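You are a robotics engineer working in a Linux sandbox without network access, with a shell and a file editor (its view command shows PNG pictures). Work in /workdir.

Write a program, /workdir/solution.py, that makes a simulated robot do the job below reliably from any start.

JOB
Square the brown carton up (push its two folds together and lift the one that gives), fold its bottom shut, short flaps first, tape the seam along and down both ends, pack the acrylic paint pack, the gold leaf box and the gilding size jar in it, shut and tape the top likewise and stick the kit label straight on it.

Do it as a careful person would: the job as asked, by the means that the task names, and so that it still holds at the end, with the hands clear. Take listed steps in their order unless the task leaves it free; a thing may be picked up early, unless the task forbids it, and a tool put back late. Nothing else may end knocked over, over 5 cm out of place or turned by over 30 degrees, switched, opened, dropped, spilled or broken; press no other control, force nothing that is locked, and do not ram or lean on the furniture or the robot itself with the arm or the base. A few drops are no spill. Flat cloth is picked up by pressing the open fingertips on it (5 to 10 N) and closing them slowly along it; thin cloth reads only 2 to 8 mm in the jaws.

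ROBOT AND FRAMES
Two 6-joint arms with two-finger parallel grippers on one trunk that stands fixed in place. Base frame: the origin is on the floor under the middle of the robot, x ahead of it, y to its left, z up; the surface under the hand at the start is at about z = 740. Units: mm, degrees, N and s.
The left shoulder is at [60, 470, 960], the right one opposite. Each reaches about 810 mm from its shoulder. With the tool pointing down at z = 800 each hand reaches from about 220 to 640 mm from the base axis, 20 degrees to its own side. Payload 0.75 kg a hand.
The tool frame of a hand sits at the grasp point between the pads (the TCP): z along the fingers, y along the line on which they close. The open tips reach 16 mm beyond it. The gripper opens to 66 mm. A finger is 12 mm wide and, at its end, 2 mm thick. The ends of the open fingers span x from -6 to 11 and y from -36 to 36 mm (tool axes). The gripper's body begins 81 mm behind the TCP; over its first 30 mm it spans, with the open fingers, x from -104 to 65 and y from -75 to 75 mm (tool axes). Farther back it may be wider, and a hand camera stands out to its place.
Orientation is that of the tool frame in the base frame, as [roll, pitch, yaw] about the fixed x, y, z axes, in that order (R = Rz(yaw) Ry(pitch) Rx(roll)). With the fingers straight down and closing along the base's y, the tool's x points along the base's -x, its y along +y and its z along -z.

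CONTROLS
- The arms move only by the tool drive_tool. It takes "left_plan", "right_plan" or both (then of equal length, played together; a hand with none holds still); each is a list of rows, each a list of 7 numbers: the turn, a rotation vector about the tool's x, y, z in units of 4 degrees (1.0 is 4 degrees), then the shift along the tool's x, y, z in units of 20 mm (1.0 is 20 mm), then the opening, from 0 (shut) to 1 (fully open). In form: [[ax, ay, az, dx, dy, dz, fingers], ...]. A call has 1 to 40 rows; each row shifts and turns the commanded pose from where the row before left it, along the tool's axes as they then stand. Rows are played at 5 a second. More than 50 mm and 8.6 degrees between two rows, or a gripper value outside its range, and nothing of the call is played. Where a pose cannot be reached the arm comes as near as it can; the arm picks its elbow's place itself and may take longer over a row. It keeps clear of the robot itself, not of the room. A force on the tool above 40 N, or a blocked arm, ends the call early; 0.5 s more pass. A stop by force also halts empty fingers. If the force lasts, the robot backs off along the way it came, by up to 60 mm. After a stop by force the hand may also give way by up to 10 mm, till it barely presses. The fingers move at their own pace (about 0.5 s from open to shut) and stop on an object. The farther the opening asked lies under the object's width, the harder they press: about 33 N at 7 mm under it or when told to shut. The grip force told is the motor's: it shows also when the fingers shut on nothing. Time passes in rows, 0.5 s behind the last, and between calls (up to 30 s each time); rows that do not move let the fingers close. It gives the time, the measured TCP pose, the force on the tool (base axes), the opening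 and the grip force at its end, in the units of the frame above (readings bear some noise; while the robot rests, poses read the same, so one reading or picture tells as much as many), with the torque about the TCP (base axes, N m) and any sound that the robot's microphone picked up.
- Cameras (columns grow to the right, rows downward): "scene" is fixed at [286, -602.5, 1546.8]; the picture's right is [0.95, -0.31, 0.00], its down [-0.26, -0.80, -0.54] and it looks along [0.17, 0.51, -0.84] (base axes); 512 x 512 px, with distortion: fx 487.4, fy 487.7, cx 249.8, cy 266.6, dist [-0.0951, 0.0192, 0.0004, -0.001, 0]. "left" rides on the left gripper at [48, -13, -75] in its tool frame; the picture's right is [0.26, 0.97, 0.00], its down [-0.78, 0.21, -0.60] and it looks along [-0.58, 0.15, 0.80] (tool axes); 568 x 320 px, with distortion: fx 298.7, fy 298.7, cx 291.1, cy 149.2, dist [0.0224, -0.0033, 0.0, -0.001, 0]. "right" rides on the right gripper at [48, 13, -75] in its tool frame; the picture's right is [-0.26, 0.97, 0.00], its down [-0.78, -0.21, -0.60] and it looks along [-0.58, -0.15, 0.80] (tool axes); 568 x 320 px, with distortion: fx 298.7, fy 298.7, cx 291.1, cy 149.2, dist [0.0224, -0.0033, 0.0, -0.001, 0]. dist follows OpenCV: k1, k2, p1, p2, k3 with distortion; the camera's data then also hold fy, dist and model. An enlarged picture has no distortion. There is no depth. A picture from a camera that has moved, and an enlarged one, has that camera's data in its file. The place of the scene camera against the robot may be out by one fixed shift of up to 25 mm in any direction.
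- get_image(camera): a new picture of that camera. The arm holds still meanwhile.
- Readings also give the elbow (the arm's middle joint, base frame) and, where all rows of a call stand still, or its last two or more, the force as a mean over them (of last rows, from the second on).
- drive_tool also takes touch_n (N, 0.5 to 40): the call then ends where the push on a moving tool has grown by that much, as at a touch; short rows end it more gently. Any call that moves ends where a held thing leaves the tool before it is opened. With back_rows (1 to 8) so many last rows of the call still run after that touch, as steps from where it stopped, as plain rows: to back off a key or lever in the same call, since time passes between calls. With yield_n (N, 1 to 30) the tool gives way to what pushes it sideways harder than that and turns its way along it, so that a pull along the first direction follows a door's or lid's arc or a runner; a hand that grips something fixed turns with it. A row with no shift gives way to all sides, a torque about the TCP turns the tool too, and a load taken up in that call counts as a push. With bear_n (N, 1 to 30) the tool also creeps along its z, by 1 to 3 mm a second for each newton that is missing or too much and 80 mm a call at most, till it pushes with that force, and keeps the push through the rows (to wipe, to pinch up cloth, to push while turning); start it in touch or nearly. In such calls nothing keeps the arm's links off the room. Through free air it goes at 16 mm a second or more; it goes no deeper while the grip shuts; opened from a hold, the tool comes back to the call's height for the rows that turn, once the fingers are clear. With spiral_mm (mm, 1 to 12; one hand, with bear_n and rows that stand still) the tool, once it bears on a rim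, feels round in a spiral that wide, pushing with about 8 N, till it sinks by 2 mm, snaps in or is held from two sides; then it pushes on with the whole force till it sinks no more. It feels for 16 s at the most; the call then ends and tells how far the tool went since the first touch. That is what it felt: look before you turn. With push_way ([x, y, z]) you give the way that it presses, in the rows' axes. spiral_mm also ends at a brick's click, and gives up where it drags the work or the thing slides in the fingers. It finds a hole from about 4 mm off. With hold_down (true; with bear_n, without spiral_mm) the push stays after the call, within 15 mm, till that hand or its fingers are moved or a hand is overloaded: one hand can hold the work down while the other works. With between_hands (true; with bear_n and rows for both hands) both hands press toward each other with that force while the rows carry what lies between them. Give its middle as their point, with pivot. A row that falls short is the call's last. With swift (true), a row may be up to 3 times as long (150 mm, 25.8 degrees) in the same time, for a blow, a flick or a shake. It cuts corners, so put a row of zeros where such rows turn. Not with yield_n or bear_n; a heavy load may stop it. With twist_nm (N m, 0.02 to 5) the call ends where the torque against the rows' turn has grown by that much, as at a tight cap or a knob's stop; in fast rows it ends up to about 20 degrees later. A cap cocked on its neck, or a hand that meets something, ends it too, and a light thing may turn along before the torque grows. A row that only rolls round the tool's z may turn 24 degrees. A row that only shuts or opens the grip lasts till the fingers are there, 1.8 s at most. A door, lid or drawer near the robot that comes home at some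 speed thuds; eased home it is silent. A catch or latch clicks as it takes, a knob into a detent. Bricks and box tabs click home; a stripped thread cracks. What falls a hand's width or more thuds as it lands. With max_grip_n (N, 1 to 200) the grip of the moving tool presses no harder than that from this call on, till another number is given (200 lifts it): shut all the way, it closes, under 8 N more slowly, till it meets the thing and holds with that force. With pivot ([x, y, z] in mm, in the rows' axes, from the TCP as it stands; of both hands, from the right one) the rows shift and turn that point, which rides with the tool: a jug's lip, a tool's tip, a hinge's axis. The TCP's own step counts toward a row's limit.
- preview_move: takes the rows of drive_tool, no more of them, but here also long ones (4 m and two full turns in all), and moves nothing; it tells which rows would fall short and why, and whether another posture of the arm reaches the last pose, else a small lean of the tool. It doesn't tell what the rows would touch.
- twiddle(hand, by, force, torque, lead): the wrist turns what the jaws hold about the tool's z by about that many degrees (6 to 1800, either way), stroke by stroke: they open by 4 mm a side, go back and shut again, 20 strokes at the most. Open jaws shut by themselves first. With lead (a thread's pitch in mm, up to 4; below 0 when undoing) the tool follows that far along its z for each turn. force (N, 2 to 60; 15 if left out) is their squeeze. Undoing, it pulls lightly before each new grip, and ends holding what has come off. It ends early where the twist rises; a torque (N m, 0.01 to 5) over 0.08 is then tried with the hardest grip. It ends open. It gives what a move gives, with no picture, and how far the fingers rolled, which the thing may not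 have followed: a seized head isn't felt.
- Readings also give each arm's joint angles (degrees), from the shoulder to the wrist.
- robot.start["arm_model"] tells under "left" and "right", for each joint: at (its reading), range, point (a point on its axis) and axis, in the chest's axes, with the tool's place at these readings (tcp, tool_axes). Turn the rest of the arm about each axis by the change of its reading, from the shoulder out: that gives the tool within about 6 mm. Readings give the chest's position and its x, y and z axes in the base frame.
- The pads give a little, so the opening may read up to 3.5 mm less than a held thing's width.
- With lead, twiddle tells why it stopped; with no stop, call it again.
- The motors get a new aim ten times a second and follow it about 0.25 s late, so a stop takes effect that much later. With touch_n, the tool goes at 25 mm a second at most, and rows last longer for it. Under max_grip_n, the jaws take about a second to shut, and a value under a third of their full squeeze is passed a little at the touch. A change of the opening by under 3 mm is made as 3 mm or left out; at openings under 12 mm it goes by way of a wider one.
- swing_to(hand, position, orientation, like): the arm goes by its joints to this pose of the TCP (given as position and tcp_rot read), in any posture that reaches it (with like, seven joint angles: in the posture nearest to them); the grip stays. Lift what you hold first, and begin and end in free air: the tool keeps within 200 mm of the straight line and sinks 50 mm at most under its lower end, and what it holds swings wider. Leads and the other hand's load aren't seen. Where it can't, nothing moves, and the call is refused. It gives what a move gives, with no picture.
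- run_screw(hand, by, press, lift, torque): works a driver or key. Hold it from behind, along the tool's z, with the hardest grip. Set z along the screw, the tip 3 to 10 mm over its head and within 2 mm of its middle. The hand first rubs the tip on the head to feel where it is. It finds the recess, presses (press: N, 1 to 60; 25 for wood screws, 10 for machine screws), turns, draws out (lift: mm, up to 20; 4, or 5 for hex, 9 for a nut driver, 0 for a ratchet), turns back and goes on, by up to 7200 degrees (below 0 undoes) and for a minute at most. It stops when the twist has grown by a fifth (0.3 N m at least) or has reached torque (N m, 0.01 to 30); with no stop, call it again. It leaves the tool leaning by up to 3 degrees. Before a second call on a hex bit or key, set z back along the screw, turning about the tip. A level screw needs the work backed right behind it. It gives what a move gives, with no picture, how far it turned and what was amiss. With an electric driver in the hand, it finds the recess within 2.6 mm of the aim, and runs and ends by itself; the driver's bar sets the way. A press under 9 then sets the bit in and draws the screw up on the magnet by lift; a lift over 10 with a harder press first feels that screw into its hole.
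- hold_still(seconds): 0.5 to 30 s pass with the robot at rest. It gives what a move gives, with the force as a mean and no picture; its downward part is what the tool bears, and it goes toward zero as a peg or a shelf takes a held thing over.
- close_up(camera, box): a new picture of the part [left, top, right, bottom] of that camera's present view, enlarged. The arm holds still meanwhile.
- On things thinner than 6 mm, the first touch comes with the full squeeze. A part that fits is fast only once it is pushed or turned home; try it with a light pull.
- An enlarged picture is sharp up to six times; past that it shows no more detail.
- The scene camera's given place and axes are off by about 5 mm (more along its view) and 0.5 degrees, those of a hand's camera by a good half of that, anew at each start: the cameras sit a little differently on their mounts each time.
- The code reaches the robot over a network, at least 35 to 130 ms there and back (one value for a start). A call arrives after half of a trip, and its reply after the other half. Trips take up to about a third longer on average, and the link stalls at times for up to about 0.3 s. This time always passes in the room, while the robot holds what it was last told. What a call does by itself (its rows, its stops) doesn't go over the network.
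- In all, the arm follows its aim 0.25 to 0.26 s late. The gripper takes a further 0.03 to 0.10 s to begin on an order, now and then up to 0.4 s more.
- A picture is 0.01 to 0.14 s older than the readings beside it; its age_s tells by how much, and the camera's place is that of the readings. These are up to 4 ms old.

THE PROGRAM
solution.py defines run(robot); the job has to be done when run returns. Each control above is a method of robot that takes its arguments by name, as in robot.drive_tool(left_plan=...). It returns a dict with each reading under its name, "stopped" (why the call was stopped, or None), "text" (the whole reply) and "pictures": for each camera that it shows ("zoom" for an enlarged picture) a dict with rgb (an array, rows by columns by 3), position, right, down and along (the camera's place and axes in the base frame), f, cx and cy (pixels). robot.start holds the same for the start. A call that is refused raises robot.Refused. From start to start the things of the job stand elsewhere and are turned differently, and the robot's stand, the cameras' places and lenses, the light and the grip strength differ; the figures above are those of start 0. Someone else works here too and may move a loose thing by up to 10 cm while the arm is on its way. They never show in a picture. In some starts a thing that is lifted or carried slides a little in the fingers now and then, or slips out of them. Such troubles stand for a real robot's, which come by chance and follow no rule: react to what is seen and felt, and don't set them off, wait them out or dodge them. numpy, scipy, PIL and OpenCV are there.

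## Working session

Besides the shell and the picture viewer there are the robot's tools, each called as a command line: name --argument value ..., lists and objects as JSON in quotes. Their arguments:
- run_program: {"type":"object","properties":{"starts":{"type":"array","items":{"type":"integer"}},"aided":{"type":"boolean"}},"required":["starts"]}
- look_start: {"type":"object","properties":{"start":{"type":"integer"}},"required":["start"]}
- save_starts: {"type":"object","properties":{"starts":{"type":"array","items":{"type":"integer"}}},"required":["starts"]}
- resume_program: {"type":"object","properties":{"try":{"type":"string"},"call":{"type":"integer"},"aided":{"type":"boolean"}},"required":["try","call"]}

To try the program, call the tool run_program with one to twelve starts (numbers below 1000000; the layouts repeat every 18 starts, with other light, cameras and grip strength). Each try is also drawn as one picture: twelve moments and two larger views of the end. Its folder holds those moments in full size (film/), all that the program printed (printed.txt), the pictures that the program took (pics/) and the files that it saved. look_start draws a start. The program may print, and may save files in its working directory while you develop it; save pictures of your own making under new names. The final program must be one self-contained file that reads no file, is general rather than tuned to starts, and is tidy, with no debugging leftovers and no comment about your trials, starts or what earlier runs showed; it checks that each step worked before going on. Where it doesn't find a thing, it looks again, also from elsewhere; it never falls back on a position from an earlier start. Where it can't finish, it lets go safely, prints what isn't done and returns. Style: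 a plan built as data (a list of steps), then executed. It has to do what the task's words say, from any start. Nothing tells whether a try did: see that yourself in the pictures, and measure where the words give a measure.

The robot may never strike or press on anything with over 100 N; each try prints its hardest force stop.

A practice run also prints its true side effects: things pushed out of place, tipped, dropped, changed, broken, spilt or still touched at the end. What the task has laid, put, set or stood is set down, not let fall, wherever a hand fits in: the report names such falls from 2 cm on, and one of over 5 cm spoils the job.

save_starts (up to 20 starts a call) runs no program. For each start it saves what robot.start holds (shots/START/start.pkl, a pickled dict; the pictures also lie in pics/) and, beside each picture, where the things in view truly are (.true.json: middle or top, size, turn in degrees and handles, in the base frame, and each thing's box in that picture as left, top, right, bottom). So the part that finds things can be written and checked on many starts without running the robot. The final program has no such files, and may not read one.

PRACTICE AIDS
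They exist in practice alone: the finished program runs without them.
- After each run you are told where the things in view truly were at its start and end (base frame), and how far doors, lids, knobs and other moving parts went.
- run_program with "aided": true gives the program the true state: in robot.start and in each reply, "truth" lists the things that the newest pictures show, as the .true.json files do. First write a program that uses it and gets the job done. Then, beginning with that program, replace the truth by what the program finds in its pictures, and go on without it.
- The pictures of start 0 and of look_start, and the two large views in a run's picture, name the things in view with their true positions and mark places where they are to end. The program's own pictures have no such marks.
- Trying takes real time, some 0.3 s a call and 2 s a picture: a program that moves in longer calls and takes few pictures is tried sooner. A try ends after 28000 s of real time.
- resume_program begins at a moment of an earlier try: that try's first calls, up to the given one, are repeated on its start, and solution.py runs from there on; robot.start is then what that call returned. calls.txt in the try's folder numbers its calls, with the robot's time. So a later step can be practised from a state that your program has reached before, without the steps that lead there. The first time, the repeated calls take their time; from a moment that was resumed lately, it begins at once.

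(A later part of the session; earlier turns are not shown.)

```bash
cd /workdir/src; cat s1_geom.py s2_arm.py
```

```text
"""Erect the brown carton, pack the kit, tape the carton shut and label it.

Lengths are in mm, angles in degrees, forces in N. Poses are 4x4 matrices in the base frame.
A hand's frame has the tool's axes and sits between the fingertips. PLAN, at the end of the
file, lists the steps; run() works through it.
"""
import itertools
import math
from contextlib import suppress
from dataclasses import dataclass, field, replace
from functools import cache, partial
from typing import Callable, NamedTuple

import cv2
import numpy as np
from scipy.linalg import solveh_banded
from scipy.optimize import least_squares
from scipy.sparse.csgraph import dijkstra
from scipy.spatial.transform import Rotation


class Trouble(Exception):
    """Something did not go as planned."""


class NoWay(Trouble):
    """An arm cannot get to where it is wanted."""


# ---------------------------------------------------------------------------- geometry

X, Y, Z = np.eye(3)
NOWHERE = np.zeros(3)


def vec(*values):
    return np.array(values, float)


def unit(v):
    return v / np.linalg.norm(v, axis=-1, keepdims=True)


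def wrap(degrees, period=360):
    return (degrees + period / 2) % period - period / 2


def sin(degrees):
    return np.sin(np.radians(degrees))


def cos(degrees):
    return np.cos(np.radians(degrees))


def azimuth(v):
    return np.degrees(np.arctan2(v[1], v[0]))


def shift(x=0.0, y=0.0, z=0.0):
    pose = np.eye(4)
    pose[:3, 3] = x, y, z
    return pose


def spin(axis, degrees):
    """Turn about a coordinate axis; an array of angles gives an array of poses."""
    i, j = (axis + 1) % 3, (axis + 2) % 3
    pose = np.zeros(np.shape(degrees) + (4, 4))
    pose[..., axis, axis] = pose[..., 3, 3] = 1
    pose[..., i, i] = pose[..., j, j] = cos(degrees)
    pose[..., j, i] = sin(degrees)
    pose[..., i, j] = -pose[..., j, i]
    return pose


rot_x, rot_y, rot_z = (partial(spin, axis) for axis in range(3))


def nudge(values):
    """Pose from a shift and a rotation vector."""
    pose = shift(*values[:3])
    pose[:3, :3] = Rotation.from_rotvec(values[3:6], degrees=True).as_matrix()
    return pose


def turn_of(pose):
    return Rotation.from_matrix(pose[..., :3, :3]).as_rotvec(degrees=True)


def origin(pose):
    return pose[..., :3, 3]


def heading(pose):
    return azimuth(pose[:3, 0])


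def invert(pose):
    return np.linalg.inv(pose)


def place(pose, points):
    return np.asarray(points, float) @ np.swapaxes(pose[..., :3, :3], -1, -2) + (
        origin(pose) if pose.ndim == 2 else origin(pose)[..., None, :])


def blend(first, last, shares):
    """Poses on the straight way from one pose to another."""
    poses = np.tile(first, (len(shares), 1, 1))
    turns = np.outer(shares, turn_of(invert(first) @ last))
    poses[:, :3, :3] = first[:3, :3] @ Rotation.from_rotvec(turns, degrees=True).as_matrix()
    poses[:, :3, 3] += np.outer(shares, origin(last) - origin(first))
    return poses


def aim(toward, dip, roll=0.0):
    """A hand pointing to an azimuth and `dip` below level; with no roll its jaws open sideways
    and its camera is underneath."""
    return rot_z(toward) @ rot_y(dip + 90) @ rot_z(roll)


def back(distance):
    return shift(z=-distance)


class Box(NamedTuple):
    """A box or, if it is round, the cylinder about its z axis."""
    pose: np.ndarray
    half: np.ndarray
    colour: str = ""
    is_round: bool = False

    def moved(self, motion):
        return self._replace(pose=motion @ self.pose)

    def distance(self, points):
        local = np.abs((points - origin(self.pose)) @ self.pose[:3, :3])
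        if self.is_round:
            local[..., 0], local[..., 1] = np.hypot(local[..., 0], local[..., 1]), 0
        over = local - self.half
        return np.linalg.norm(np.maximum(over, 0), axis=-1) + np.minimum(over.max(-1), 0)

    def dots(self, spacing):
        """A grid of points that fills the box."""
        axes = [np.linspace(-h, h, 2 + int(2 * h / spacing)) for h in self.half]
        local = np.stack(np.meshgrid(*axes), -1).reshape(-1, 3)
        if self.is_round:
            local[:, :2] /= np.maximum(np.hypot(*local[:, :2].T) / self.half[0], 1)[:, None]
        return place(self.pose, local)


def box_between(low, high, colour="", is_round=False):
    low, high = vec(*low), vec(*high)
    return Box(shift(*(low + high) / 2), (high - low) / 2, colour, is_round)


def drum(centre, radius, height, colour):
    return Box(shift(*centre), vec(radius, radius, height / 2), colour, True)


def gaps(balls, boxes, far=60.0):
    """Least gap between each set of balls (x, y, z, radius) and the boxes, up to `far`."""
    flat = balls.reshape(-1, 4)
    least = np.full(len(flat), far)
    for box in boxes:
        reach = np.abs(box.pose[:3, :3]) @ box.half + far
        near = (np.abs(flat[:, :3] - origin(box.pose)) - flat[:, 3:] < reach).all(1)
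        if near.any():
            least[near] = np.minimum(least[near], box.distance(flat[near, :3]) - flat[near, 3])
    return least.reshape(balls.shape[:-1]).min(-1)


def ball_gaps(first, second):
    """Least gap between two sets of balls, row by row."""
    apart = np.linalg.norm(first[..., :, None, :3] - second[..., None, :, :3], axis=-1)
    return (apart - first[..., :, None, 3] - second[..., None, :, 3]).min((-1, -2))


def as_balls(points, radius=0.0):
    return np.concatenate([points, np.full(points.shape[:-1] + (1,), radius)], -1)


def place_balls(pose, balls):
    points = place(pose, balls[:, :3])
    return np.concatenate([points, np.broadcast_to(balls[:, 3:], points.shape[:-1] + (1,))], -1)


# ---------------------------------------------------------------------------- the arms

TIP = 16.0                                      # fingertips beyond the TCP
JAWS = 66.0
ELBOW, FOREARM, HAND = vec(59.55, 0, 300), 300.0, 199.8 + TIP
JOINT_LOW, JOINT_HIGH = vec(-175, -104, 2, -175, -105, -175), vec(175, 70, 178, 175, 126, 175)
JOINT_AXIS = (2, 1, 1, 2, 1, 2)
JOINT_SWEEP = vec(9, 9, 7, 3.5, 3.5, 2)         # mm that the arm moves for a degree
SAG = vec(0, .145, .125, .5, .35, 0)            # degrees per N m of the arm's own weight
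GIVE = vec(.66, .115, .126, .4, .7, 2.7)        # degrees per N m of load
FRICTION = vec(.18, .65, .4, .12, .12, .25)     # degrees by which a joint trails
MASSES = ((1, .79, (41.7, 0, 210)), (2, .32, (0, 0, 105)), (3, .41, (0, 0, -45)),
          (4, .12, (0, 0, 45)), (5, .85, (-12, 0, 105 - HAND)))

UPPER_ARM_BALLS = np.array([(0, 0, z, 48) for z in range(0, 300, 55)] + [(45, 0, 300, 62)], float)
FOREARM_BALLS = np.array([(0, 0, z, 38) for z in range(50, 280, 45)] + [(0, 0, 300, 45)], float)
PALM_BALLS = np.array(
    [(x, y, -100, 16) for x in (-16, 16) for y in np.linspace(-61, 61, 7)]
    + [(50, y, -94, 17) for y in (-12, 12)]
    + [(x, y, z, 19) for x, z in ((-86, -116), (-64, -128), (-42, -136)) for y in (-6, 6)]
    + [(0, 0, z, 42) for z in (-140, -175)], float)
FINGER_BALLS = np.array(
    [(x, 2, -2, 3) for x in (-4, 6)] + [(x, 5, -16, 5) for x in (-7, 8)]
    + [(x, 9, -33, 7) for x in (-11, 11)] + [(x, 12, -50, 9) for x in (-14, 0, 14)]
    + [(x, 16, -72, 12) for x in (-16, 0, 16)], float)


@dataclass
class Load:
    """What a hand holds, in the hand's frame."""
    balls: np.ndarray = field(default_factory=lambda: np.zeros((0, 4)))
    weight: float = 0.0
    centre: np.ndarray = field(default_factory=NOWHERE.copy)
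    contact: np.ndarray = field(default_factory=NOWHERE.copy)    # where pushes act


class Arm:
    """Kinematics of one arm, and the orders that bring its soft joints to where they are wanted.

    A row is six true joint angles, the opening of the jaws and the force to push with.
    """

    def __init__(self, name):
        self.name = name
        self.side = 1 if name == "left" else -1
        self.shoulder = vec(60, 470 * self.side, 960)
        self.sense = vec(-self.side, 1, 1, -self.side, 1, -self.side)
        self.offsets = np.zeros(6)      # true joint angles less those read
        self.read = np.zeros(6)
        self.width = JAWS
        self.row = np.zeros(10)         # the row last aimed at
        self.ordered = np.zeros(6)      # the joint angles last ordered for it
        self.trail = np.zeros(6)        # which way each joint went last
        self.trim = np.zeros(6)
        self.load = Load()

    @property
    def joints(self):
        return self.read + self.offsets

    @property
    def pose(self):
        return self.hand(self.joints)

    @property
    def target(self):
        return self.hand(self.row[:6])

    def links(self, joints):
        """The frame behind each joint; the last is the hand's."""
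        steps = (shift(*self.shoulder), shift(), shift(*ELBOW), shift(z=FOREARM), shift(),
                 shift(z=HAND))
        frames, frame = [], np.eye(4)
        for i, step in enumerate(steps):
            frame = frame @ step @ spin(JOINT_AXIS[i], self.sense[i] * joints[..., i])
            frames.append(frame)
        return np.stack(frames, -3)

    def hand(self, joints):
        return self.links(joints)[..., 5, :, :]

    def axes(self, links):
        return np.stack([self.sense[i] * links[..., i, :3, a]
                         for i, a in enumerate(JOINT_AXIS)], -2)

    def solve(self, poses):
        """Joint angles for the poses, wrist bent forward and wrist flipped; NaN out of reach."""
        reach = origin(poses) - HAND * poses[..., :3, 2] - self.shoulder
        span, upper = np.linalg.norm(reach, axis=-1), np.linalg.norm(ELBOW)
        crank = np.degrees(math.atan2(ELBOW[0], ELBOW[2]))
        with np.errstate(invalid="ignore"):
            bend = np.arccos((span ** 2 - upper ** 2 - FOREARM ** 2) / (2 * upper * FOREARM))
            rise = np.arccos((upper ** 2 + span ** 2 - FOREARM ** 2) / (2 * upper * span))
        waist = azimuth(reach.T)
        lean = np.degrees(np.arccos(reach[..., 2] / span) - rise) - crank
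        elbow = np.degrees(bend) + crank
        wrist = np.swapaxes(rot_z(waist) @ rot_y(lean + elbow), -1, -2) @ poses
        joints = self.sense * np.stack([
            waist, lean, elbow, azimuth(wrist[..., :2, 2].T),
            np.degrees(np.arccos(np.clip(wrist[..., 2, 2], -1, 1))),
            azimuth((wrist[..., 2, :2] * (-1, 1)).T)], -1)
        return np.stack([joints, wrap(joints * (1, 1, 1, 1, -1, 1) + (0, 0, 0, 180, 0, 180))])

    def follow(self, poses, start):
        """Joint angles along a row of poses, each nearest to the one before."""
        path = []
        for pair in np.swapaxes(self.solve(poses), 0, 1):
            steps = wrap(pair - start)
            start = start + steps[np.argmin(np.abs(steps).sum(1))]
            path.append(start)

    def balls(self, joints, grip, load=None):
        """The arm as balls: upper arm first, then forearm and palm, then fingers, then the load."""
        links = self.links(joints)
        parts = [place_balls(links[..., link, :, :], balls) for link, balls in
                 ((1, UPPER_ARM_BALLS), (2, FOREARM_BALLS), (5, PALM_BALLS))]
        opened = shift() + np.multiply.outer(grip * JAWS / 2, shift(y=1) - shift())
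        parts += [place_balls(links[..., 5, :, :] @ np.diag([1, side, 1, 1]) @ opened, FINGER_BALLS)
                  for side in (1, -1)]
        parts.append(place_balls(links[..., 5, :, :], (load or self.load).balls))
        return np.concatenate(parts, -2)

    def body(self):
        return self.balls(self.joints, self.width / JAWS)

    def torques(self, links, point, force):
        arms = (point[..., None, :] - origin(links)) / 1000
        return (np.cross(self.axes(links), arms) * force[..., None, :]).sum(-1)

    def orders_for(self, rows):
        """Joint angles to order for the rows, allowing for weight, friction, load and push."""
        joints, links = rows[:, :6], self.links(rows[:, :6])
        trails = []
        for step in np.diff(joints, axis=0, prepend=self.row[None, :6]):
            self.trail = np.clip(self.trail + step / .15, -1, 1)
            trails.append(self.trail)
        self.row = rows[-1].copy()

        def torques(link, point, force):
            return self.torques(links, place(links[:, link], [point])[:, 0], force)

        weight = sum(torques(link, point, 9.81 * mass * Z) * (np.arange(6) <= link)
                     for link, mass, point in MASSES)
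        load = (torques(5, self.load.contact, rows[:, 7:])
                + torques(5, self.load.centre, self.load.weight * Z))
        return joints - self.offsets + SAG * weight + GIVE * load + FRICTION * trails + self.trim

    def take_reading(self, reply):
        self.width = reply[self.name + "_gripper_width"]
        self.read = np.delete(reply[self.name + "_joint angles"], 2)
        pose = shift(*reply[self.name + "_position"])
        pose[:3, :3] = Rotation.from_euler(
            "xyz", reply[self.name + "_tcp_rot"], degrees=True).as_matrix()
        finer = self.follow((pose @ shift(z=TIP))[None], self.read)[0]
        if np.abs(finer - self.read).max() < .3:
            self.read = finer

    def start_afresh(self):
        """Take the place where the arm stands as its aim."""
        self.row = np.r_[self.joints, self.row[6], NOWHERE]
        self.ordered = self.read.copy()
        self.trim = np.zeros(6)


# ---------------------------------------------------------------------------- tracks and routes

FIRST_FOREARM_BALL = len(UPPER_ARM_BALLS)
FIRST_FINGER_BALL = FIRST_FOREARM_BALL + len(FOREARM_BALLS) + len(PALM_BALLS)
AMPLE = 12.0            # degrees or mm to spare that count as plenty
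ROUTE_GAP = 22.0


class Key(NamedTuple):
    """A pose for a hand to go to, with its opening and push there and the speed on the way."""
    pose: np.ndarray
    grip: float
    push: np.ndarray = NOWHERE
    pace: float = 20.0      # mm a row
    rows: int = 1           # rows at the least


class Leg(NamedTuple):
    name: str
    arm: Arm
    stretches: list         # for each key, the rows from the key before up to it


class Track:
    """A hand's way through named legs of keys, solved for the joints.

    `spare` is the least that the way keeps from joint limits and from obstacles.
    """

    def __init__(self, arm, legs, room, start=None, load=None, solver=None):
        self.arm, self.load, self.spans = arm, load or Load(), {}
        last = next(iter(legs.values()))[0]
        if start is not None:
            last = Key(arm.hand(start[:6]), start[6], start[7:])
        poses, extras = [last.pose], [np.r_[last.grip, last.push]]
        for name, keys in legs.items():
            self.spans[name] = []
            for key in keys:
                step = invert(last.pose) @ key.pose
                count = math.ceil(max(key.rows, np.linalg.norm(origin(step)) / key.pace,
                                      np.linalg.norm(turn_of(step)) / 5))
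                shares = np.arange(1, count + 1) / count
                self.spans[name].append(slice(len(poses) - 1, len(poses) + count))
                poses.extend(blend(last.pose, key.pose, shares))
                extras.extend(extras[-1] + np.outer(shares, np.r_[key.grip, key.push] - extras[-1]))
                last = key
        self.rows, self.spare = None, -math.inf
        poses = np.array(poses)
        both = arm.solve(poses)
        if np.isnan(both).any():
            return
        if solver:
            paths = solver(arm, poses)
        else:
            paths = [arm.follow(poses, first)
                     for first in (both[:, 0] if start is None else [start[:6]])]
        path = max(paths, key=lambda p: min(joint_spare(p), AMPLE) - np.abs(p[:, 3]).mean() / 90)
        self.rows, self.spare = np.hstack([path, extras]), min(joint_spare(path), AMPLE)
        if self.spare > 0:
            self.spare = min(self.spare, room.gaps(self.balls()).min() - 3)

    def balls(self):
        return self.arm.balls(self.rows[:, :6], self.rows[:, 6], self.load)

    def __getitem__(self, name):
        return Leg(name, self.arm, [self.rows[span] for span in self.spans[name]])


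def joint_spare(path):
    """Degrees to spare to joint limits, to the stretched elbow and to a whirling wrist."""
    whirl = np.abs(np.diff(path, axis=0)).max(initial=0)
    return min((path - JOINT_LOW).min() - 3, (JOINT_HIGH - path).min() - 3,
               path[:, 2].min() - 22, 35 - whirl)


def best_of(options, spare=lambda option: option.spare):
    """The first option with plenty to spare, else the one with most."""
    best, most = None, -math.inf
    for option in options:
        value = spare(option)
        if best is None or value > most + .5:
            best, most = option, value
        if most >= AMPLE - .5:
            break
    return best


def resample(rows, count):
    """`count` rows evenly along the given ones, less the first."""
    at = np.linspace(0, len(rows) - 1, count + 1)[1:]
    return np.column_stack([np.interp(at, np.arange(len(rows)), column) for column in rows.T])


def sweep(joints):
    return np.linalg.norm(joints * JOINT_SWEEP, axis=-1)


def find_route(arm, goal, free_gap):
    """Waypoints in joint space from the arm's aim to the goal; `free_gap` rates joint angles."""
    ends = np.array([arm.row[:6], goal])
    end_gaps = np.minimum(free_gap(ends), ROUTE_GAP)

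    def is_free(a, b):
        line = np.linspace(a, b, 2 + int(sweep(b - a) / 20))
        needed = (end_gaps[:, None] - 3 + sweep(line - ends[:, None]) / 10).min(0)
        return (free_gap(line) >= np.minimum(needed, ROUTE_GAP)).all()

    def usable(nodes):
        nodes = [n for n in nodes if joint_spare(n[None]) > 0]
        return [n for n in nodes if free_gap(n[None])[0] > ROUTE_GAP]

    nodes = list(ends) + usable(
        arm.follow((shift(z=up) @ arm.hand(end) @ back(away))[None], end)[0]
        for end in ends for up, away in ((0, 60), (60, 0), (60, 60), (140, 0), (140, 90), (240, 40)))
    verdicts, dice = {}, np.random.default_rng(0)
    for _ in range(8):
        costs = sweep(np.array(nodes)[:, None] - np.array(nodes)) + 100
        while True:
            for (i, j), free in verdicts.items():
                if not free:
                    costs[i, j] = costs[j, i] = 0
            _, before = dijkstra(costs, indices=1, return_predecessors=True)
            if before[0] < 0:
                break
            way = [0]
            while way[-1] != 1:
                way.append(before[way[-1]])
            for edge in zip(way, way[1:]):
                if edge not in verdicts:
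                    verdicts[edge] = is_free(nodes[edge[0]], nodes[edge[1]])
                if not verdicts[edge]:
                    break
            else:
                return [nodes[i] for i in way]
        shares = np.clip(dice.uniform(-.5, 1.5, (16, 6)), 0, 1)
        extra = ends[0] + shares * (ends[1] - ends[0]) + dice.normal(0, 15, (16, 6))
        extra[:, 1:3] = dice.uniform((-55, 50), (15, 125), (16, 2))
        nodes += usable(extra)
    raise NoWay(f"the {arm.name} arm finds no free way")


# ---------------------------------------------------------------------------- driving

class Rig:
    """Both arms of the robot, driven in true joint angles."""

    def __init__(self, robot):
        self.robot = robot
        self.left, self.right = self.arms = Arm("left"), Arm("right")
        self.sounds = []
        self.note(robot.start)
        for arm in self.arms:
            arm.row[6] = min(arm.width / JAWS, 1)
            arm.start_afresh()

    def other(self, arm):
        return self.right if arm is self.left else self.left

    def note(self, reply):
        for arm in self.arms:
            if arm.name + "_position" in reply:
                arm.take_reading(reply)
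        self.sounds += [line for line in reply["text"].split("\n") if line.startswith("heard")]
        return reply

    def call(self, control, **arguments):
        try:
            return self.note(getattr(self.robot, control)(**arguments))
        except self.robot.Refused as refusal:
            raise Trouble(f"{control} was refused: {refusal}") from None

    def wait(self, seconds):
        self.call("hold_still", seconds=seconds)

    def drive(self, rows, **options):
        """Play rows, given as {arm: rows}; steps too long for the robot are divided."""
        orders = {}
        for arm, own in rows.items():
            first = np.r_[arm.ordered, arm.row[6]]
            orders[arm] = np.vstack([first, np.c_[arm.orders_for(own), own[:, 6]]])
            arm.ordered = orders[arm][-1, :6]
        sizes = [np.abs(tool_steps(arm, own)) for arm, own in orders.items()]
        parts = np.ceil(np.max([np.maximum(np.linalg.norm(s[:, :3], axis=1) / 2,
                                           np.linalg.norm(s[:, 3:], axis=1) / 2.3)
                                for s in sizes], 0) + 1e-9).astype(int)
        plans = {}
        for arm, own in orders.items():
            own = np.vstack([own[:1]] + [resample(own[i:i + 2], n) for i, n in enumerate(parts)])
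            plans[arm.name + "_plan"] = np.c_[tool_steps(arm, own), own[1:, 6].clip(0, 1)].tolist()
        for i in range(0, parts.sum(), 40):
            reply = self.call("drive_tool", **{k: p[i:i + 40] for k, p in plans.items()}, **options)
            if reply["stopped"]:
                for arm in rows:
                    arm.start_afresh()
                raise Trouble(f"a move was stopped: {reply['stopped']}")

    def play(self, *legs, **options):
        """Drive the arms through their legs, key by key in step with each other."""
        rows = {leg.arm: [] for leg in legs}
        for stretches in zip(*(leg.stretches for leg in legs)):
            count = max(map(len, stretches)) - 1
            for leg, stretch in zip(legs, stretches):
                rows[leg.arm].extend(resample(stretch, count))
        self.drive({arm: np.array(own) for arm, own in rows.items()}, **options)

    def settle(self, *arms, within=1.0):
        """Trim the orders till the hands stand at their aims, apart from the way they push."""
        for _ in range(4):
            errors = {}
            for arm in arms:
                miss, push = origin(arm.target) - origin(arm.pose), arm.row[7:]
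                held_off = push * (miss @ push) / (push @ push + 1e-9)
                if np.linalg.norm(miss - held_off) > within:
                    wanted = arm.follow((shift(*-held_off) @ arm.target)[None], arm.row[:6])[0]
                    errors[arm] = np.clip(np.nan_to_num(wanted - arm.joints), -3, 3)
            if not errors:
                return
            for arm, error in errors.items():
                arm.trim = arm.trim + error
                arm.trail = np.clip(arm.trail + error / .15, -1, 1)
            self.drive({arm: arm.row[None] for arm in errors})

    def set_jaws(self, arm, grip, rows=3, **options):
        row = arm.row.copy()
        row[6] = grip
        self.drive({arm: np.tile(row, (rows, 1))}, **options)

    def swing(self, arm, joints):
        """Go to joint angles near by as an absolute order, which also sets the wrist's posture."""
        ordered = arm.orders_for(np.r_[joints, arm.row[6], NOWHERE][None])[0]
        pose = arm.hand(ordered) @ back(TIP)
        angles = Rotation.from_matrix(pose[:3, :3]).as_euler("xyz", degrees=True)
        self.call("swing_to", hand=arm.name, position=origin(pose).tolist(),
                  orientation=angles.tolist(), like=np.insert(ordered, 2, 0).tolist())
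        arm.ordered = ordered

    def travel(self, arm, goal, room, grip=None):
        """Bring an arm to joint angles on a way that is clear of the room and the other arm."""
        grip = arm.row[6] if grip is None else grip
        other, widest = self.other(arm).body(), max(grip, arm.width / JAWS)

        def free_gap(joints):
            balls = arm.balls(joints, widest)
            return np.minimum(room.gaps(balls, strict=True), ball_gaps(balls, other) - 10)

        route = find_route(arm, goal, free_gap)
        path = []
        for a, b in zip(route, route[1:]):
            count = 2 + int(max(sweep(b - a) / 32, np.abs(b - a)[3:].sum() / 8))
            shares = np.arange(1, count + 1) / count
            path.extend(a + np.outer(shares - sin(360 * shares) / 12, b - a))
        arm.trim = np.zeros(6)
        extras = np.zeros((len(path), 4))
        extras[:, 0] = np.linspace(arm.row[6], grip, len(path) + 1)[1:]
        self.drive({arm: np.hstack([path, extras])})
        if sweep(arm.joints - goal) > 40:
            self.swing(arm, goal)


def tool_steps(arm, orders):
    """The robot's rows, less the opening, that lead from each set of joint angles to the next."""
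    poses = arm.hand(orders[:, :6]) @ back(TIP)
    steps = invert(poses[:-1]) @ poses[1:]
    return np.c_[turn_of(steps) / 4, origin(steps) / 20]
```

```bash
cd /workdir/src; cat s3_world.py
```

```text
# ---------------------------------------------------------------------------- the things

TABLE = 740.0
LENGTH, WIDTH, CARD, FLAP = 210.0, 150.0, 3.5, 76.0
LONG_HINGE, SHORT_HINGE = 50.5, 47.0            # from the carton's middle
LONG_FLAP, SHORT_FLAP = 204.0, 142.0
FAR, LEFT, NEAR, RIGHT = range(4)               # the walls of a carton that stands
FLAT = 2.0                                      # angle between the walls of the flat carton

ROBOT_BOXES = [box_between((-260, -640, 700), (195, 640, 835))] + [
    box_between((-20, y - 80, 835), (140, y + 80, 990)) for y in (-470, 470)]
# Till the table has been looked over: anything low in front, anything tall at the back.
UNSEEN = [box_between((200, -800, 0), (900, 600, 860)), box_between((620, -800, 0), (900, 600, 1100))]

# The label sticks out of the feeder toward its -x.
LABEL_LENGTH, LABEL_WIDTH, LABEL_EDGE, FEEDER_HEIGHT = 114.0, 76.0, -83.0, 75.0
LABEL = Box(shift(), vec(LABEL_LENGTH / 2, LABEL_WIDTH / 2, .2), "white")
FEEDER = [LABEL.moved(shift(LABEL_EDGE + LABEL_LENGTH / 2, 0, FEEDER_HEIGHT)),
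          box_between((-59, -60, 0), (59, 60, FEEDER_HEIGHT - .5))]

LEAFLET = [box_between((0, -210, 0), (2, 210, 297), "white").moved(rot_y(27.5)),
           box_between((10, -210, 0), (193, 210, 5))]

# The tape gun's frame: x from the handle to the roller, z along the roll's axle.
GUN_HEIGHT, GUN_WEIGHT = 29.0, 4.0
ROLL, ROLLER, BLADE = vec(36.5, 10, 0), vec(141, -50, 1), vec(129.5, -23.5, 1)
ROLLER_RADIUS = 12.5
GUN = [drum(ROLL, 36, 52, "red"), drum(ROLL, 52, 49, "orange"),
       box_between((-151, -27.5, -16), (-25, -8, 16), "red"), box_between((80, -63, -29), (154, -15, 29))]
GUN_BALLS = np.array(
    [(*(ROLL + 28 * vec(cos(a), sin(a), 0)), 31) for a in range(0, 360, 45)]
    + [(x, -18, 0, 20) for x in range(-138, -20, 28)]
    + [(x, y, z, 14) for x, y in ((141, -50), (122, -32), (100, -35)) for z in (-15, 15)], float)


@dataclass
class Thing:
    """A rigid thing. It has no pose till it is found, nor while it is held or packed."""
    name: str
    shape: list
    grain: float = 9.0          # steps in which to search for it
    turns: float = 180.0        # how far from its usual heading it can look different
    height: float = 0.0         # of its frame over the table
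    pose: np.ndarray = None

    @property
    def spread(self):
        return vec(15, 15, 10 if self.turns else 0)

    def boxes(self):
        return [] if self.pose is None else [box.moved(self.pose) for box in self.shape]

    def at(self, pose):
        return replace(self, pose=pose)

    def varied(self, values):
        return self.at(shift(*values[:2]) @ self.pose @ rot_z(values[2]))


@dataclass
class Item(Thing):
    """A thing to pack; its frame is at the middle of its foot, x along its length."""
    spot: tuple = ()            # where it goes in the carton, but for the signs
    slot: np.ndarray = None     # its pose in the carton, once it is packed

    @classmethod
    def sized(cls, name, size, colour, spot, is_round=False):
        box = Box(shift(z=size[2] / 2), vec(*size) / 2, colour, is_round)
        return cls(name, [box], turns=0 if is_round else 90, spot=spot)

    @property
    def size(self):
        return 2 * self.shape[0].half

    def box(self, pose=None):
        return self.shape[0].moved(self.pose if pose is None else pose)


@dataclass
class Carton:
    """The pose is at the carton's middle, x along the long walls and z along the folds.

    flaps[0] are the flaps at the +z end and flaps[1] the others, each angle counted inward from
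    its wall's plane. Of a carton that stands, z points up and x to the left; of one that lies,
    y points up.
    """
    pose: np.ndarray
    shear: float = 90.0
    flaps: np.ndarray = field(default_factory=lambda: np.zeros((2, 4)))
    name, grain, turns = "carton", 14.0, 45.0

    @classmethod
    def lying(cls, base, shear):
        """On a long wall whose middle is at `base` on the table, +z toward the base's -x."""
        across = vec(cos(shear), sin(shear), 0) * WIDTH / 2
        return cls(base @ shift(z=CARD) @ rot_z(-90) @ rot_x(90) @ shift(*across), shear)

    @property
    def base(self):
        return self.pose @ invert(Carton.lying(np.eye(4), self.shear).pose)

    @property
    def stands(self):
        return abs(self.pose[2, 2]) > .7

    @property
    def spread(self):
        """How far a look may correct the place, the heading, the shear and each flap."""
        if self.shear < 20:
            return np.r_[15, 15, 8, np.zeros(9)]
        loose = (self.flaps < 60) * (vec(12, 1.5) if self.stands else vec(4, 4))[:, None]
        return np.r_[15, 15, 8, 4, loose.ravel()]

    def at(self, pose):
        return replace(self, pose=pose)

    def varied(self, values):
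        shear = self.shear + values[3]
        if self.stands:
            pose = shift(*values[:2]) @ self.pose @ rot_z(values[2])
        else:
            pose = Carton.lying(shift(*values[:2]) @ self.base @ rot_z(values[2]), shear).pose
        return Carton(pose, shear, self.flaps + values[4:].reshape(2, 4))

    def moved_to(self, x, y, toward):
        """The carton on the table at that place, its left end pointing toward that azimuth."""
        height = WIDTH / 2 + CARD
        if self.stands:
            height = LONG_HINGE + (CARD / 2 if self.upright().flaps[1].min() > 45 else FLAP)
        turned = rot_z(wrap(toward - heading(self.pose), 180))[:3, :3] @ self.pose[:3, :3]
        pose = shift(x, y, TABLE + height)
        pose[:3, :3] = turned
        return self.at(pose)

    def tipped(self):
        return self.at(self.pose @ rot_x(math.copysign(90, self.pose[1, 0])))

    def with_flaps(self, walls, angle):
        flaps = self.flaps.copy()
        flaps[0, list(walls)] = angle
        return replace(self, flaps=flaps)

    def upright(self):
        """The same carton; if it stands, described with z upward and x to the left."""
        carton = self
        if not carton.stands:
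            return carton
        if carton.pose[2, 2] < 0:
            carton = Carton(carton.pose @ rot_x(180), 180 - carton.shear,
                            carton.flaps[::-1, [NEAR, LEFT, FAR, RIGHT]])
        if abs(wrap(heading(carton.pose) - 105)) > 90:
            carton = Carton(carton.pose @ rot_z(180), carton.shear, np.roll(carton.flaps, 2, 1))
        return carton

    def boxes(self):
        """For each wall: the wall, its flap at +z and its flap at -z."""
        along, across = X * LENGTH / 2, vec(cos(self.shear), sin(self.shear), 0) * WIDTH / 2
        sides = ((-across, 0), (along, self.shear), (across, 180), (-along, self.shear + 180))
        panels = []
        for wall, (middle, direction) in enumerate(sides):
            width, hinge, flap = ((WIDTH, SHORT_HINGE, SHORT_FLAP) if wall % 2
                                  else (LENGTH, LONG_HINGE, LONG_FLAP))
            plane = self.pose @ shift(*middle) @ rot_z(direction) @ shift(y=-CARD / 2)
            panels.append(Box(plane, vec(width / 2, CARD / 2, hinge), "card"))
            for end, angle in zip((1, -1), self.flaps[:, wall]):
                pose = plane @ shift(z=end * hinge) @ rot_x(-end * angle) @ shift(z=end * FLAP / 2)
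                panels.append(Box(pose, vec(flap, CARD, FLAP) / 2, "card"))
        return panels


class Room:
    """What the arms must keep off. Outside of routes, fingers and loads may reach the table."""

    def __init__(self, boxes):
        self.boxes = ROBOT_BOXES + boxes

    def gaps(self, balls, strict=False):
        low = balls[..., FIRST_FOREARM_BALL:None if strict else FIRST_FINGER_BALL, :]
        return np.minimum(gaps(balls[..., FIRST_FOREARM_BALL:, :], self.boxes),
                          (low[..., 2] - low[..., 3]).min(-1) - TABLE)


class Scene:
    """Where the things are believed to be."""

    def __init__(self):
        self.carton = None
        self.items = [Item.sized("acrylic paint pack", (110, 52, 28), "green", (38, 0)),
                      Item.sized("gold leaf box", (85, 50, 32), "glossy", (38, 22)),
                      Item.sized("gilding size jar", (48, 48, 41), "pale", (38, 46), is_round=True)]
        self.gun = Thing("tape gun", GUN, turns=80, height=GUN_HEIGHT)
        self.feeder = Thing("label feeder", FEEDER, turns=60)
        self.leaflet = Thing("leaflet", LEAFLET, grain=20, turns=20)
        self.unseen = UNSEEN
        self.near_edge, self.left_edge = 200.0, 500.0       # of the table

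    @property
    def table(self):
        return box_between((self.near_edge, self.left_edge - 1300, TABLE - 20),
                           (self.near_edge + 700, self.left_edge, TABLE), "table")

    def things(self):
        return [thing for thing in (self.carton, self.gun, self.feeder, self.leaflet, *self.items)
                if thing is not None and thing.pose is not None]

    def loose_items(self):
        return [item for item in self.items if item.pose is not None]

    def boxes(self, *but):
        left_out = [thing.name for thing in but]
        return [box for thing in self.things() if thing.name not in left_out for box in thing.boxes()]

    def room(self, *but):
        return Room(self.unseen + self.boxes(*but))
```

```bash
cd /workdir/src; sed -n 1,450p s5_steps.py
```

```text
# ---------------------------------------------------------------------------- shared moves

class Job:
    def __init__(self, robot):
        self.rig = Rig(robot)
        self.scene = Scene()
        self.eyes = Eyes(self.rig, self.scene)
        self.left, self.right = self.rig.arms

    def begin(self, *tracks):
        """Bring the arms to the starts of their tracks."""
        for track in tracks:
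            self.rig.travel(track.arm, track.rows[0, :6], self.scene.room(), track.rows[0, 6])

    def play(self, name, *tracks, **options):
        self.rig.play(*(track[name] for track in tracks), **options)

    def close_in(self, *tracks, within=1.0):
        self.play("near", *tracks)
        self.rig.settle(*(track.arm for track in tracks), within=within)

    def approach(self, *tracks):
        self.begin(*tracks)
        self.close_in(*tracks)

    def ready(self, thing, plan, what, hands=2):
        """Plan a move, clear its way and bring the hands of its first tracks to their starts; all
        over again if the thing then turns out to be elsewhere."""
        for _ in range(5):
            move = feasible(plan(), what)
            if move.cartons and make_way(self, move):
                continue
            tracks = move.tracks[:hands]
            idle = self.rig.other(tracks[0].arm)
            if ball_gaps(tracks[0].balls(), idle.body()).min() < (40 if hands == 2 else 150):
                self.eyes.rest(idle, origin(thing.pose))
            self.begin(*tracks)
            if self.eyes.confirm(thing):
                return move
        raise Trouble(f"the {thing.name} does not stay in one place")


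class Move(NamedTuple):
    """Tracks for the hands, and the shapes that the carton goes through meanwhile."""
    tracks: tuple
    cartons: tuple = ()
    limit: float = AMPLE

    @property
    def spare(self):
        return min([self.limit] + [track.spare for track in self.tracks])

    def carton_balls(self):
        return np.array([as_balls(np.vstack([panel.dots(25) for panel in carton.boxes()]))
                         for carton in self.cartons])

    def heeding(self, boxes):
        """The move, rated also by how near the carton comes to the boxes."""
        if self.spare <= 0:
            return self
        gap = gaps(self.carton_balls(), boxes)
        return self._replace(limit=min(self.limit, gap.min() + max(0, AMPLE - gap[0]) - 1))

    def touches(self, item):
        balls = [track.balls() for track in self.tracks] + [self.carton_balls()] * bool(self.cartons)
        return min(gaps(each, [item.box()]).min() for each in balls) < 15


def best_track(arm, variants, room, **how):
    return best_of(Track(arm, legs, room, **how) for legs in variants)


def feasible(option, what):
    if option is None or option.spare <= 0:
        raise Trouble(f"no room or reach to {what}")
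    return option


def work_room(scene):
    """The obstacles for work on the carton: loose items are moved out of its way instead."""
    return scene.room(scene.carton, *scene.items)


def make_way(job, *moves):
    """Set aside the loose items that lie in the way of these moves; tells if there were any."""
    for count in range(2 * len(job.scene.items)):
        blocking = [item for item in job.scene.loose_items() if any(m.touches(item) for m in moves)]
        if not blocking:
            return count > 0
        set_aside(job, blocking, moves)
    raise Trouble("things remain in the way")


# ---------------------------------------------------------------------------- moving the carton

class Hold(NamedTuple):
    """A hand on the carton: its pose, opening and push in the carton's frame."""
    pose: np.ndarray
    grip: float
    push: np.ndarray
    friction: float = 0.0       # that the hand has to overcome on the way


def carrying(hold, way):
    """A hand that takes the carton along by pressing on it."""
    def key(pose, gap=0, lift=0, pressed=0, pull=NOWHERE, **how):
        push = pose[:3, :3] @ hold.push
        return Key(shift(*(lift * Z - gap * unit(push))) @ pose @ hold.pose, hold.grip,
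                   pressed * push + pull, **how)

    first, last = way[0], way[-1]
    steps = np.diff(origin(np.array(way) @ hold.pose), axis=0)
    pulls = hold.friction * steps / (np.linalg.norm(steps, axis=1, keepdims=True) + .1)
    return {"near": [key(first, 30, 40), key(first, 15)],
            "take": [key(first, rows=3), key(first, pressed=1, rows=3)],
            "move": [key(pose, pressed=1, pull=pull, pace=12) for pose, pull in zip(way[1:], pulls)]
            + [key(last, pressed=1)],
            "leave": [key(last, rows=3), key(last, 15), key(last, 30, 40)]}


def carry_move(job, carton, way, left_ways, right_ways):
    """The best of each hand's ways to take the carton through the poses of `way`."""
    room = work_room(job.scene)
    move = Move((), tuple(replace(carton, pose=pose) for pose in way)).heeding(room.boxes)
    for arm, variants in ((job.left, left_ways), (job.right, right_ways)):
        if move.spare > 0:
            move = move._replace(tracks=move.tracks + (best_track(arm, variants, room),))
    return move


def carry(job, move):
    job.close_in(*move.tracks, within=1.5)
    job.play("take", *move.tracks, max_grip_n=FLAP_GRIP)
    job.play("move", *move.tracks)
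    job.rig.settle(*job.rig.arms, within=2.5)
    job.play("leave", *move.tracks)
    job.scene.carton = move.cartons[-1].upright()


def level_ways(first, last):
    """Ways along the table from one pose to the other, turning all along, late or early."""
    shares = np.linspace(0, 1, 9)
    for turned in (shares, (shares - .4) / .6, shares / .6):
        way = blend(first, last, turned.clip(0, 1))
        way[:, :3, 3] = origin(blend(first, last, shares))
        yield way


def drag_move(job, carton, goal):
    """Both hands press on the flat carton and take it along."""
    def ways(side, spots, way):
        for (dip, toward), (x, y) in itertools.product(((58, 70), (50, 50), (50, 90)), spots):
            hand = invert(carton.pose) @ carton.base @ shift(x, y, 14) @ aim(-side * toward, dip)
            yield carrying(Hold(hand, 0, -8 * Y, 4), way)

    return best_of(carry_move(job, carton, way, ways(1, ((-20, 50), (-90, 50), (-90, -30)), way),
                              ways(-1, ((-20, -190), (-90, -190)), way))
                   for way in level_ways(carton.pose, goal.pose))


def tow_move(job, carton, goal):
    """Each hand sets a long flap of the open carton upright and draws it along the table."""
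    def legs(side, style, way):
        wall = NEAR if side > 0 else FAR
        first, last = carton.flaps[0, wall], goal.flaps[0, wall]

        def key(pose, angle, grip=0, out=0, **how):
            return Key(flap_grip(pose, side, angle, *style) @ back(out), grip, **how)

        start, end = way[0], way[-1]
        bends = np.r_[np.linspace(first, last + (last - first) * .8, 8), last]
        return {"near": [key(start, first, .6, 55), key(start, first, .6, 35)],
                "take": [key(start, first, .6, pace=10), key(start, first), key(start, first, rows=5)],
                "move": [key(start, angle, rows=3) for angle in bends]
                + [key(pose, last, pace=12) for pose in way[1:]],
                "leave": [key(end, last, .5, rows=3), key(end, last, .5, 55)]}

    return best_of(carry_move(job, goal, way, *([legs(side, style, way) for style in FLAP_STYLES]
                                                for side in (1, -1)))
                   for way in level_ways(carton.pose, goal.pose))


def lift_move(job, carton, goal):
    """Both hands squeeze the short walls, lift the carton and set it down as the goal has it."""
    start, end = carton.pose, goal.pose
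    swivel = wrap(heading(end) - heading(start))
    tip = turn_of(invert(rot_z(swivel) @ start) @ end)[0]
    shares = np.linspace(0, 1, 9)
    poses = rot_z(shares * swivel) @ start @ rot_x(shares * tip)
    poses[:, :3, 3] = origin(blend(start, end, np.minimum(2 * shares, 1)))
    poses[:, 2, 3] = TABLE + 180 if abs(tip) > 45 else start[2, 3] + 20
    ups = [pose[2, :3].round() for pose in (start, end)]
    spot = np.clip(ups[0] + ups[1], -1, 1) * (0, 24, 28)
    left = math.copysign(1, start[1, 0])
    way = [start, *poses, end]

    def ways(side):
        level = shift(*(spot + side * (LENGTH / 2 + 6) * X)) @ aim(90 + 90 * side, 0)
        return [carrying(Hold(level @ rot_z(roll), .72, -side * 8 * X), way) for roll in (0, 180)]

    return carry_move(job, carton, way, ways(left), ways(-left))


def relocate(job, mover, goals, work, what):
    """Bring the carton to the first of the goals that leaves room for `work`."""
    def option(goal):
        planned = work(job, goal.upright())
        if planned.spare <= 0:
            return planned, planned
        move = mover(job, job.scene.carton, goal)
        return move._replace(limit=min(move.limit, planned.spare)), planned

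    move, planned = best_of(map(option, goals), lambda pair: pair[0].spare)
    make_way(job, feasible(move, what), planned)
    goal = move.cartons[-1]
    carry(job, job.ready(job.scene.carton, lambda: mover(job, job.scene.carton, goal), what))
    job.eyes.find(job.scene.carton)


def turning_places(scene):
    nearest = max(355, scene.near_edge + 85)
    return [(x, y, 90) for x in (nearest, nearest + 25) for y in (-100, -60, -140, -20, -180)]


def sealing_places(scene):
    nearest = max(365, scene.near_edge + 95)
    return [(x, y, toward) for toward in (124, 120, 128, 116) for x in (nearest, nearest + 20)
            for y in (-130, -160, -100, -190)]


def packing_places(scene):
    nearest = max(345, scene.near_edge + 70)
    return [(x, y, 90) for x in (nearest, nearest + 20) for y in (10, -20, 40, -50)]


def tip_move(job, carton, places):
    return best_of(lift_move(job, carton, carton.tipped().moved_to(*p)) for p in places)


def tip_carton(job, places, work):
    """Give the carton a quarter turn, its top going away from the robot."""
    tipped = job.scene.carton.tipped()
    relocate(job, lift_move, [tipped.moved_to(*p) for p in places(job.scene)], work,
             "turn the carton")


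def standing_move(job, carton):
    return tip_move(job, carton, packing_places(job.scene)[:3])


# ---------------------------------------------------------------------------- squaring up

OVERBEND = 132.0
SQUEEZES = (3, 10, 18, 25)
RISE = ((4, 25), (6, 25), (11, 18), (20, 10), (30, 6), (45, 4), (60, 3), (75, 3), (88, 3))


def backing_legs(base, roll):
    def key(push=0, dip=54, out=0, up=0, **how):
        return Key(base @ shift(0, LENGTH / 2 + 1 + out, 2 + up) @ aim(-80, dip, roll), 0,
                   -push * base[:3, 1], **how)

    return {"near": [key(out=20, up=60), key(out=16, up=13)],
            "down": [key(out=3, rows=4)],
            "squeeze": [key(force, rows=2) for force in SQUEEZES],
            "lift": [key(force, 54 - max(0, angle - 40) * .17, rows=3) for angle, force in RISE],
            "leave": [key(dip=46), key(dip=46, out=60, up=60), key(dip=54, out=130, up=170)]}


def lifting_legs(base, dip, roll):
    def key(angle, push=0, press=0, out=0, up=0, **how):
        radius = WIDTH + out
        spot = shift(0, -LENGTH / 2 - 3 - radius * cos(angle), 4.5 + radius * sin(angle) + up)
        return Key(base @ spot @ aim(80, np.interp(angle, (11, 45), (dip, 54)), roll), 0,
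                   push * base[:3, 1] - press * Z, **how)

    return {"near": [key(2, out=10, up=55), key(2, out=8, up=6)],
            "down": [key(2, out=1, rows=4)],
            "squeeze": [key(2, force, out=-2, rows=2) for force in SQUEEZES],
            "lift": [key(angle, force, rows=3) for angle, force in RISE],
            "hold": [key(88, 3, 10, rows=3)],
            "bend": [key(angle, 0, press, rows=3)
                     for angle, press in ((100, 10), (110, 8), (120, 6), (OVERBEND, 4))],
            "leave": [key(angle, out=1 + (OVERBEND - angle) / 10) for angle in range(130, 75, -4)]
            + [key(60, out=25, up=65)]}


def square_move(job, base):
    """The left hand backs the left fold; the right one pushes the other fold in, up and over."""
    room = work_room(job.scene)
    cartons = tuple(Carton.lying(base, angle) for angle in (FLAT, 45, 90, 110, OVERBEND))
    clear = Move((), cartons).heeding(room.boxes)
    if clear.spare <= 0:
        return clear
    return clear._replace(tracks=(
        best_track(job.left, (backing_legs(base, roll) for roll in (80, -100)), room),
        best_track(job.right, (lifting_legs(base, dip, roll)
                               for dip in (54, 66) for roll in (-80, 100)), room)))


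def lay_carton_ready(job):
    def work(job, carton):
        planned = square_move(job, carton.base)
        if planned.spare <= 0:
            return planned
        stood = tip_move(job, Carton.lying(carton.base, 90), sealing_places(job.scene)[:2])
        return planned._replace(limit=min(planned.limit, stood.spare))

    nearest = max(335, job.scene.near_edge + 75)
    places = sorted(itertools.product(nearest + vec(0, 20, 40, 60), range(-260, -19, 20),
                                      range(-24, 25, 12)),
                    key=lambda p: math.hypot(p[0] - 385, p[1] + 125, 4 * p[2]))
    relocate(job, drag_move, [Carton.lying(shift(x, y, TABLE) @ rot_z(a), FLAT) for x, y, a in places],
             work, "square the carton")


def square_carton(job):
    carton = job.scene.carton
    left, right = job.ready(carton, lambda: square_move(job, carton.base), "square the carton").tracks
    job.close_in(left, right)
    job.play("down", left, right)
    job.rig.settle(*job.rig.arms, within=.7)
    job.play("squeeze", left, right)
    job.play("lift", left, right)
    job.play("hold", right)
    job.play("leave", left)
    job.play("bend", right)
    job.rig.wait(8)
    job.play("leave", right)
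    job.scene.carton = Carton.lying(carton.base, 90)
    job.eyes.find(job.scene.carton)


# ---------------------------------------------------------------------------- flaps

SHORT_REST = 76.0
FLAP_GRIP = 200


def short_flap_move(job, carton):
    """Each hand pushes its short flap in and well past flat, so that it stays nearly flat."""
    way = ((15, 60, 0), (30, 60, 1), (45, 60, 2), (60, 58, 2), (75, 55, 3),
           (90, 52, 3), (105, 48, 4), (120, 44, 4), (130, 42, 5))

    def legs(end, dip):
        first = min(carton.flaps[0, LEFT if end > 0 else RIGHT], 0)

        def key(angle, radius, force=0, out=0, up=0, rows=1):
            flap = carton.pose @ shift(end * LENGTH / 2, 15, SHORT_HINGE) @ rot_y(-end * angle)
            done = np.clip((angle - 30) / 80, 0, 1)
            pose = carton.pose @ rot_x(-5 * done) @ aim(90 + 90 * end, dip + (64 - dip) * done, 90 * end)
            pose[:3, 3] = place(flap, (end * (5.5 + out), 0, radius)) + up * Z
            return Key(pose, 0, -end * force * flap[:3, 0], rows=rows)

        return {"near": [key(first, 60, out=25 - first, up=40), key(first, 60, out=22)],
                "fold": [key(*point, rows=3) for point in ((first, 60), (first / 2, 60), *way)],
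                "leave": [key(angle, radius, out=3, rows=2) for angle, radius, _ in way[:3:-1]]
                + [key(45, 60, out=70)]}

    room = work_room(job.scene)
    return Move(tuple(best_track(arm, (legs(arm.side, dip) for dip in (40, 50, 58)), room)
                      for arm in job.rig.arms))


def fold_short_flaps(job):
    carton = job.scene.carton
    move = job.ready(carton, lambda: short_flap_move(job, carton), "fold the short flaps")
    job.close_in(*move.tracks)
    job.play("fold", *move.tracks)
    job.rig.wait(20)
    job.play("leave", *move.tracks)
    job.scene.carton = job.scene.carton.with_flaps((LEFT, RIGHT), SHORT_REST)
    job.eyes.find(job.scene.carton)


def top_of(carton):
    return carton.pose @ shift(z=LONG_HINGE)


FLAP_STYLES = list(itertools.product((28, 45), (180, 0)))


def flap_grip(pose, side, angle, pitch, roll):
    """The hand on a long flap's side edge: on the near flap from the left (side 1) or on the far
    one from the right (side -1)."""
    return (pose @ shift(0, side * WIDTH / 2, LONG_HINGE) @ rot_x(side * angle)
            @ shift(side * 84, side * CARD / 2, 52) @ aim(90 + 90 * side, pitch, roll))


def long_flap_legs(carton, side, last, *style):
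    first = carton.flaps[0, NEAR if side > 0 else FAR]

    def key(angle, grip, out=0, **how):
        return Key(flap_grip(carton.pose, side, angle, *style) @ back(out), grip, **how)

    return {"near": [key(first, .5, 55), key(first, .5, 35)],
            "in": [key(first, .5, pace=10)],
            "shut": [key(first, 0), key(first, 0, rows=5)],
            "fold": [key(angle, 0) for angle in np.linspace(first, last, 18)[1:]],
            "leave": [key(last, .22, rows=3), key(last, .22, 55)]}


def closing_move(job, carton):
    """Tracks to hold the short flaps, fold the near and the far flap and cover both."""
    top, room = top_of(carton), work_room(job.scene)

    def holding(up, press=0, dip=90, **how):
        return Key(top @ shift(0, -25, up) @ aim(-90, dip), 1, -press * Z, **how)

    def covering(across, up, press=0, grip=1, rows=4):
        return Key(top @ shift(62, across, up) @ aim(168, 48), grip, -press * Z, rows=rows)

    above = holding(100, dip=72)
    hold = {"near": [above, holding(35)], "press": [holding(-9, 2, pace=8)],
            "leave": [holding(35, pace=15), above]}
    cover = {"near": [covering(10, 100), covering(10, 75, rows=1)],
             "catch": [covering(10, 52), covering(7, 38, 1), covering(2, 27, 2)],
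             "press": [covering(-2, 12, 5), covering(-2, 6, 12), covering(-2, 9, 24, .8, 5)]}
    return Move((
        Track(job.right, hold, room),
        best_track(job.left, (long_flap_legs(carton, 1, 76, *s) for s in FLAP_STYLES), room),
        best_track(job.right, (long_flap_legs(carton, -1, 66, *s) for s in FLAP_STYLES), room),
        Track(job.left, cover, room)))


def fold_long_flaps(job):
    """The left hand stays on the flaps, which would spring open without it."""
    scene = job.scene
    hold, near, far, cover = job.ready(
        scene.carton, lambda: closing_move(job, scene.carton), "fold the long flaps").tracks
    job.close_in(hold, near)
    job.play("press", hold)
    job.play("in", near)
    job.play("shut", near, max_grip_n=FLAP_GRIP)
    job.play("fold", near)
    scene.carton = scene.carton.with_flaps([NEAR], 76).with_flaps((LEFT, RIGHT), 88)
    job.play("leave", hold)
    job.approach(far)
    job.play("in", far)
    job.play("shut", far, max_grip_n=FLAP_GRIP)
    job.play("fold", far)
    job.play("leave", near)
    scene.carton = scene.carton.with_flaps([NEAR], 45).with_flaps([FAR], 66)
    job.approach(cover)
    job.play("catch", cover)
    job.play("leave", far)
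    job.play("press", cover)
    scene.carton = scene.carton.with_flaps(range(4), 90)
    job.eyes.find(scene.carton, arms=[job.right])
```

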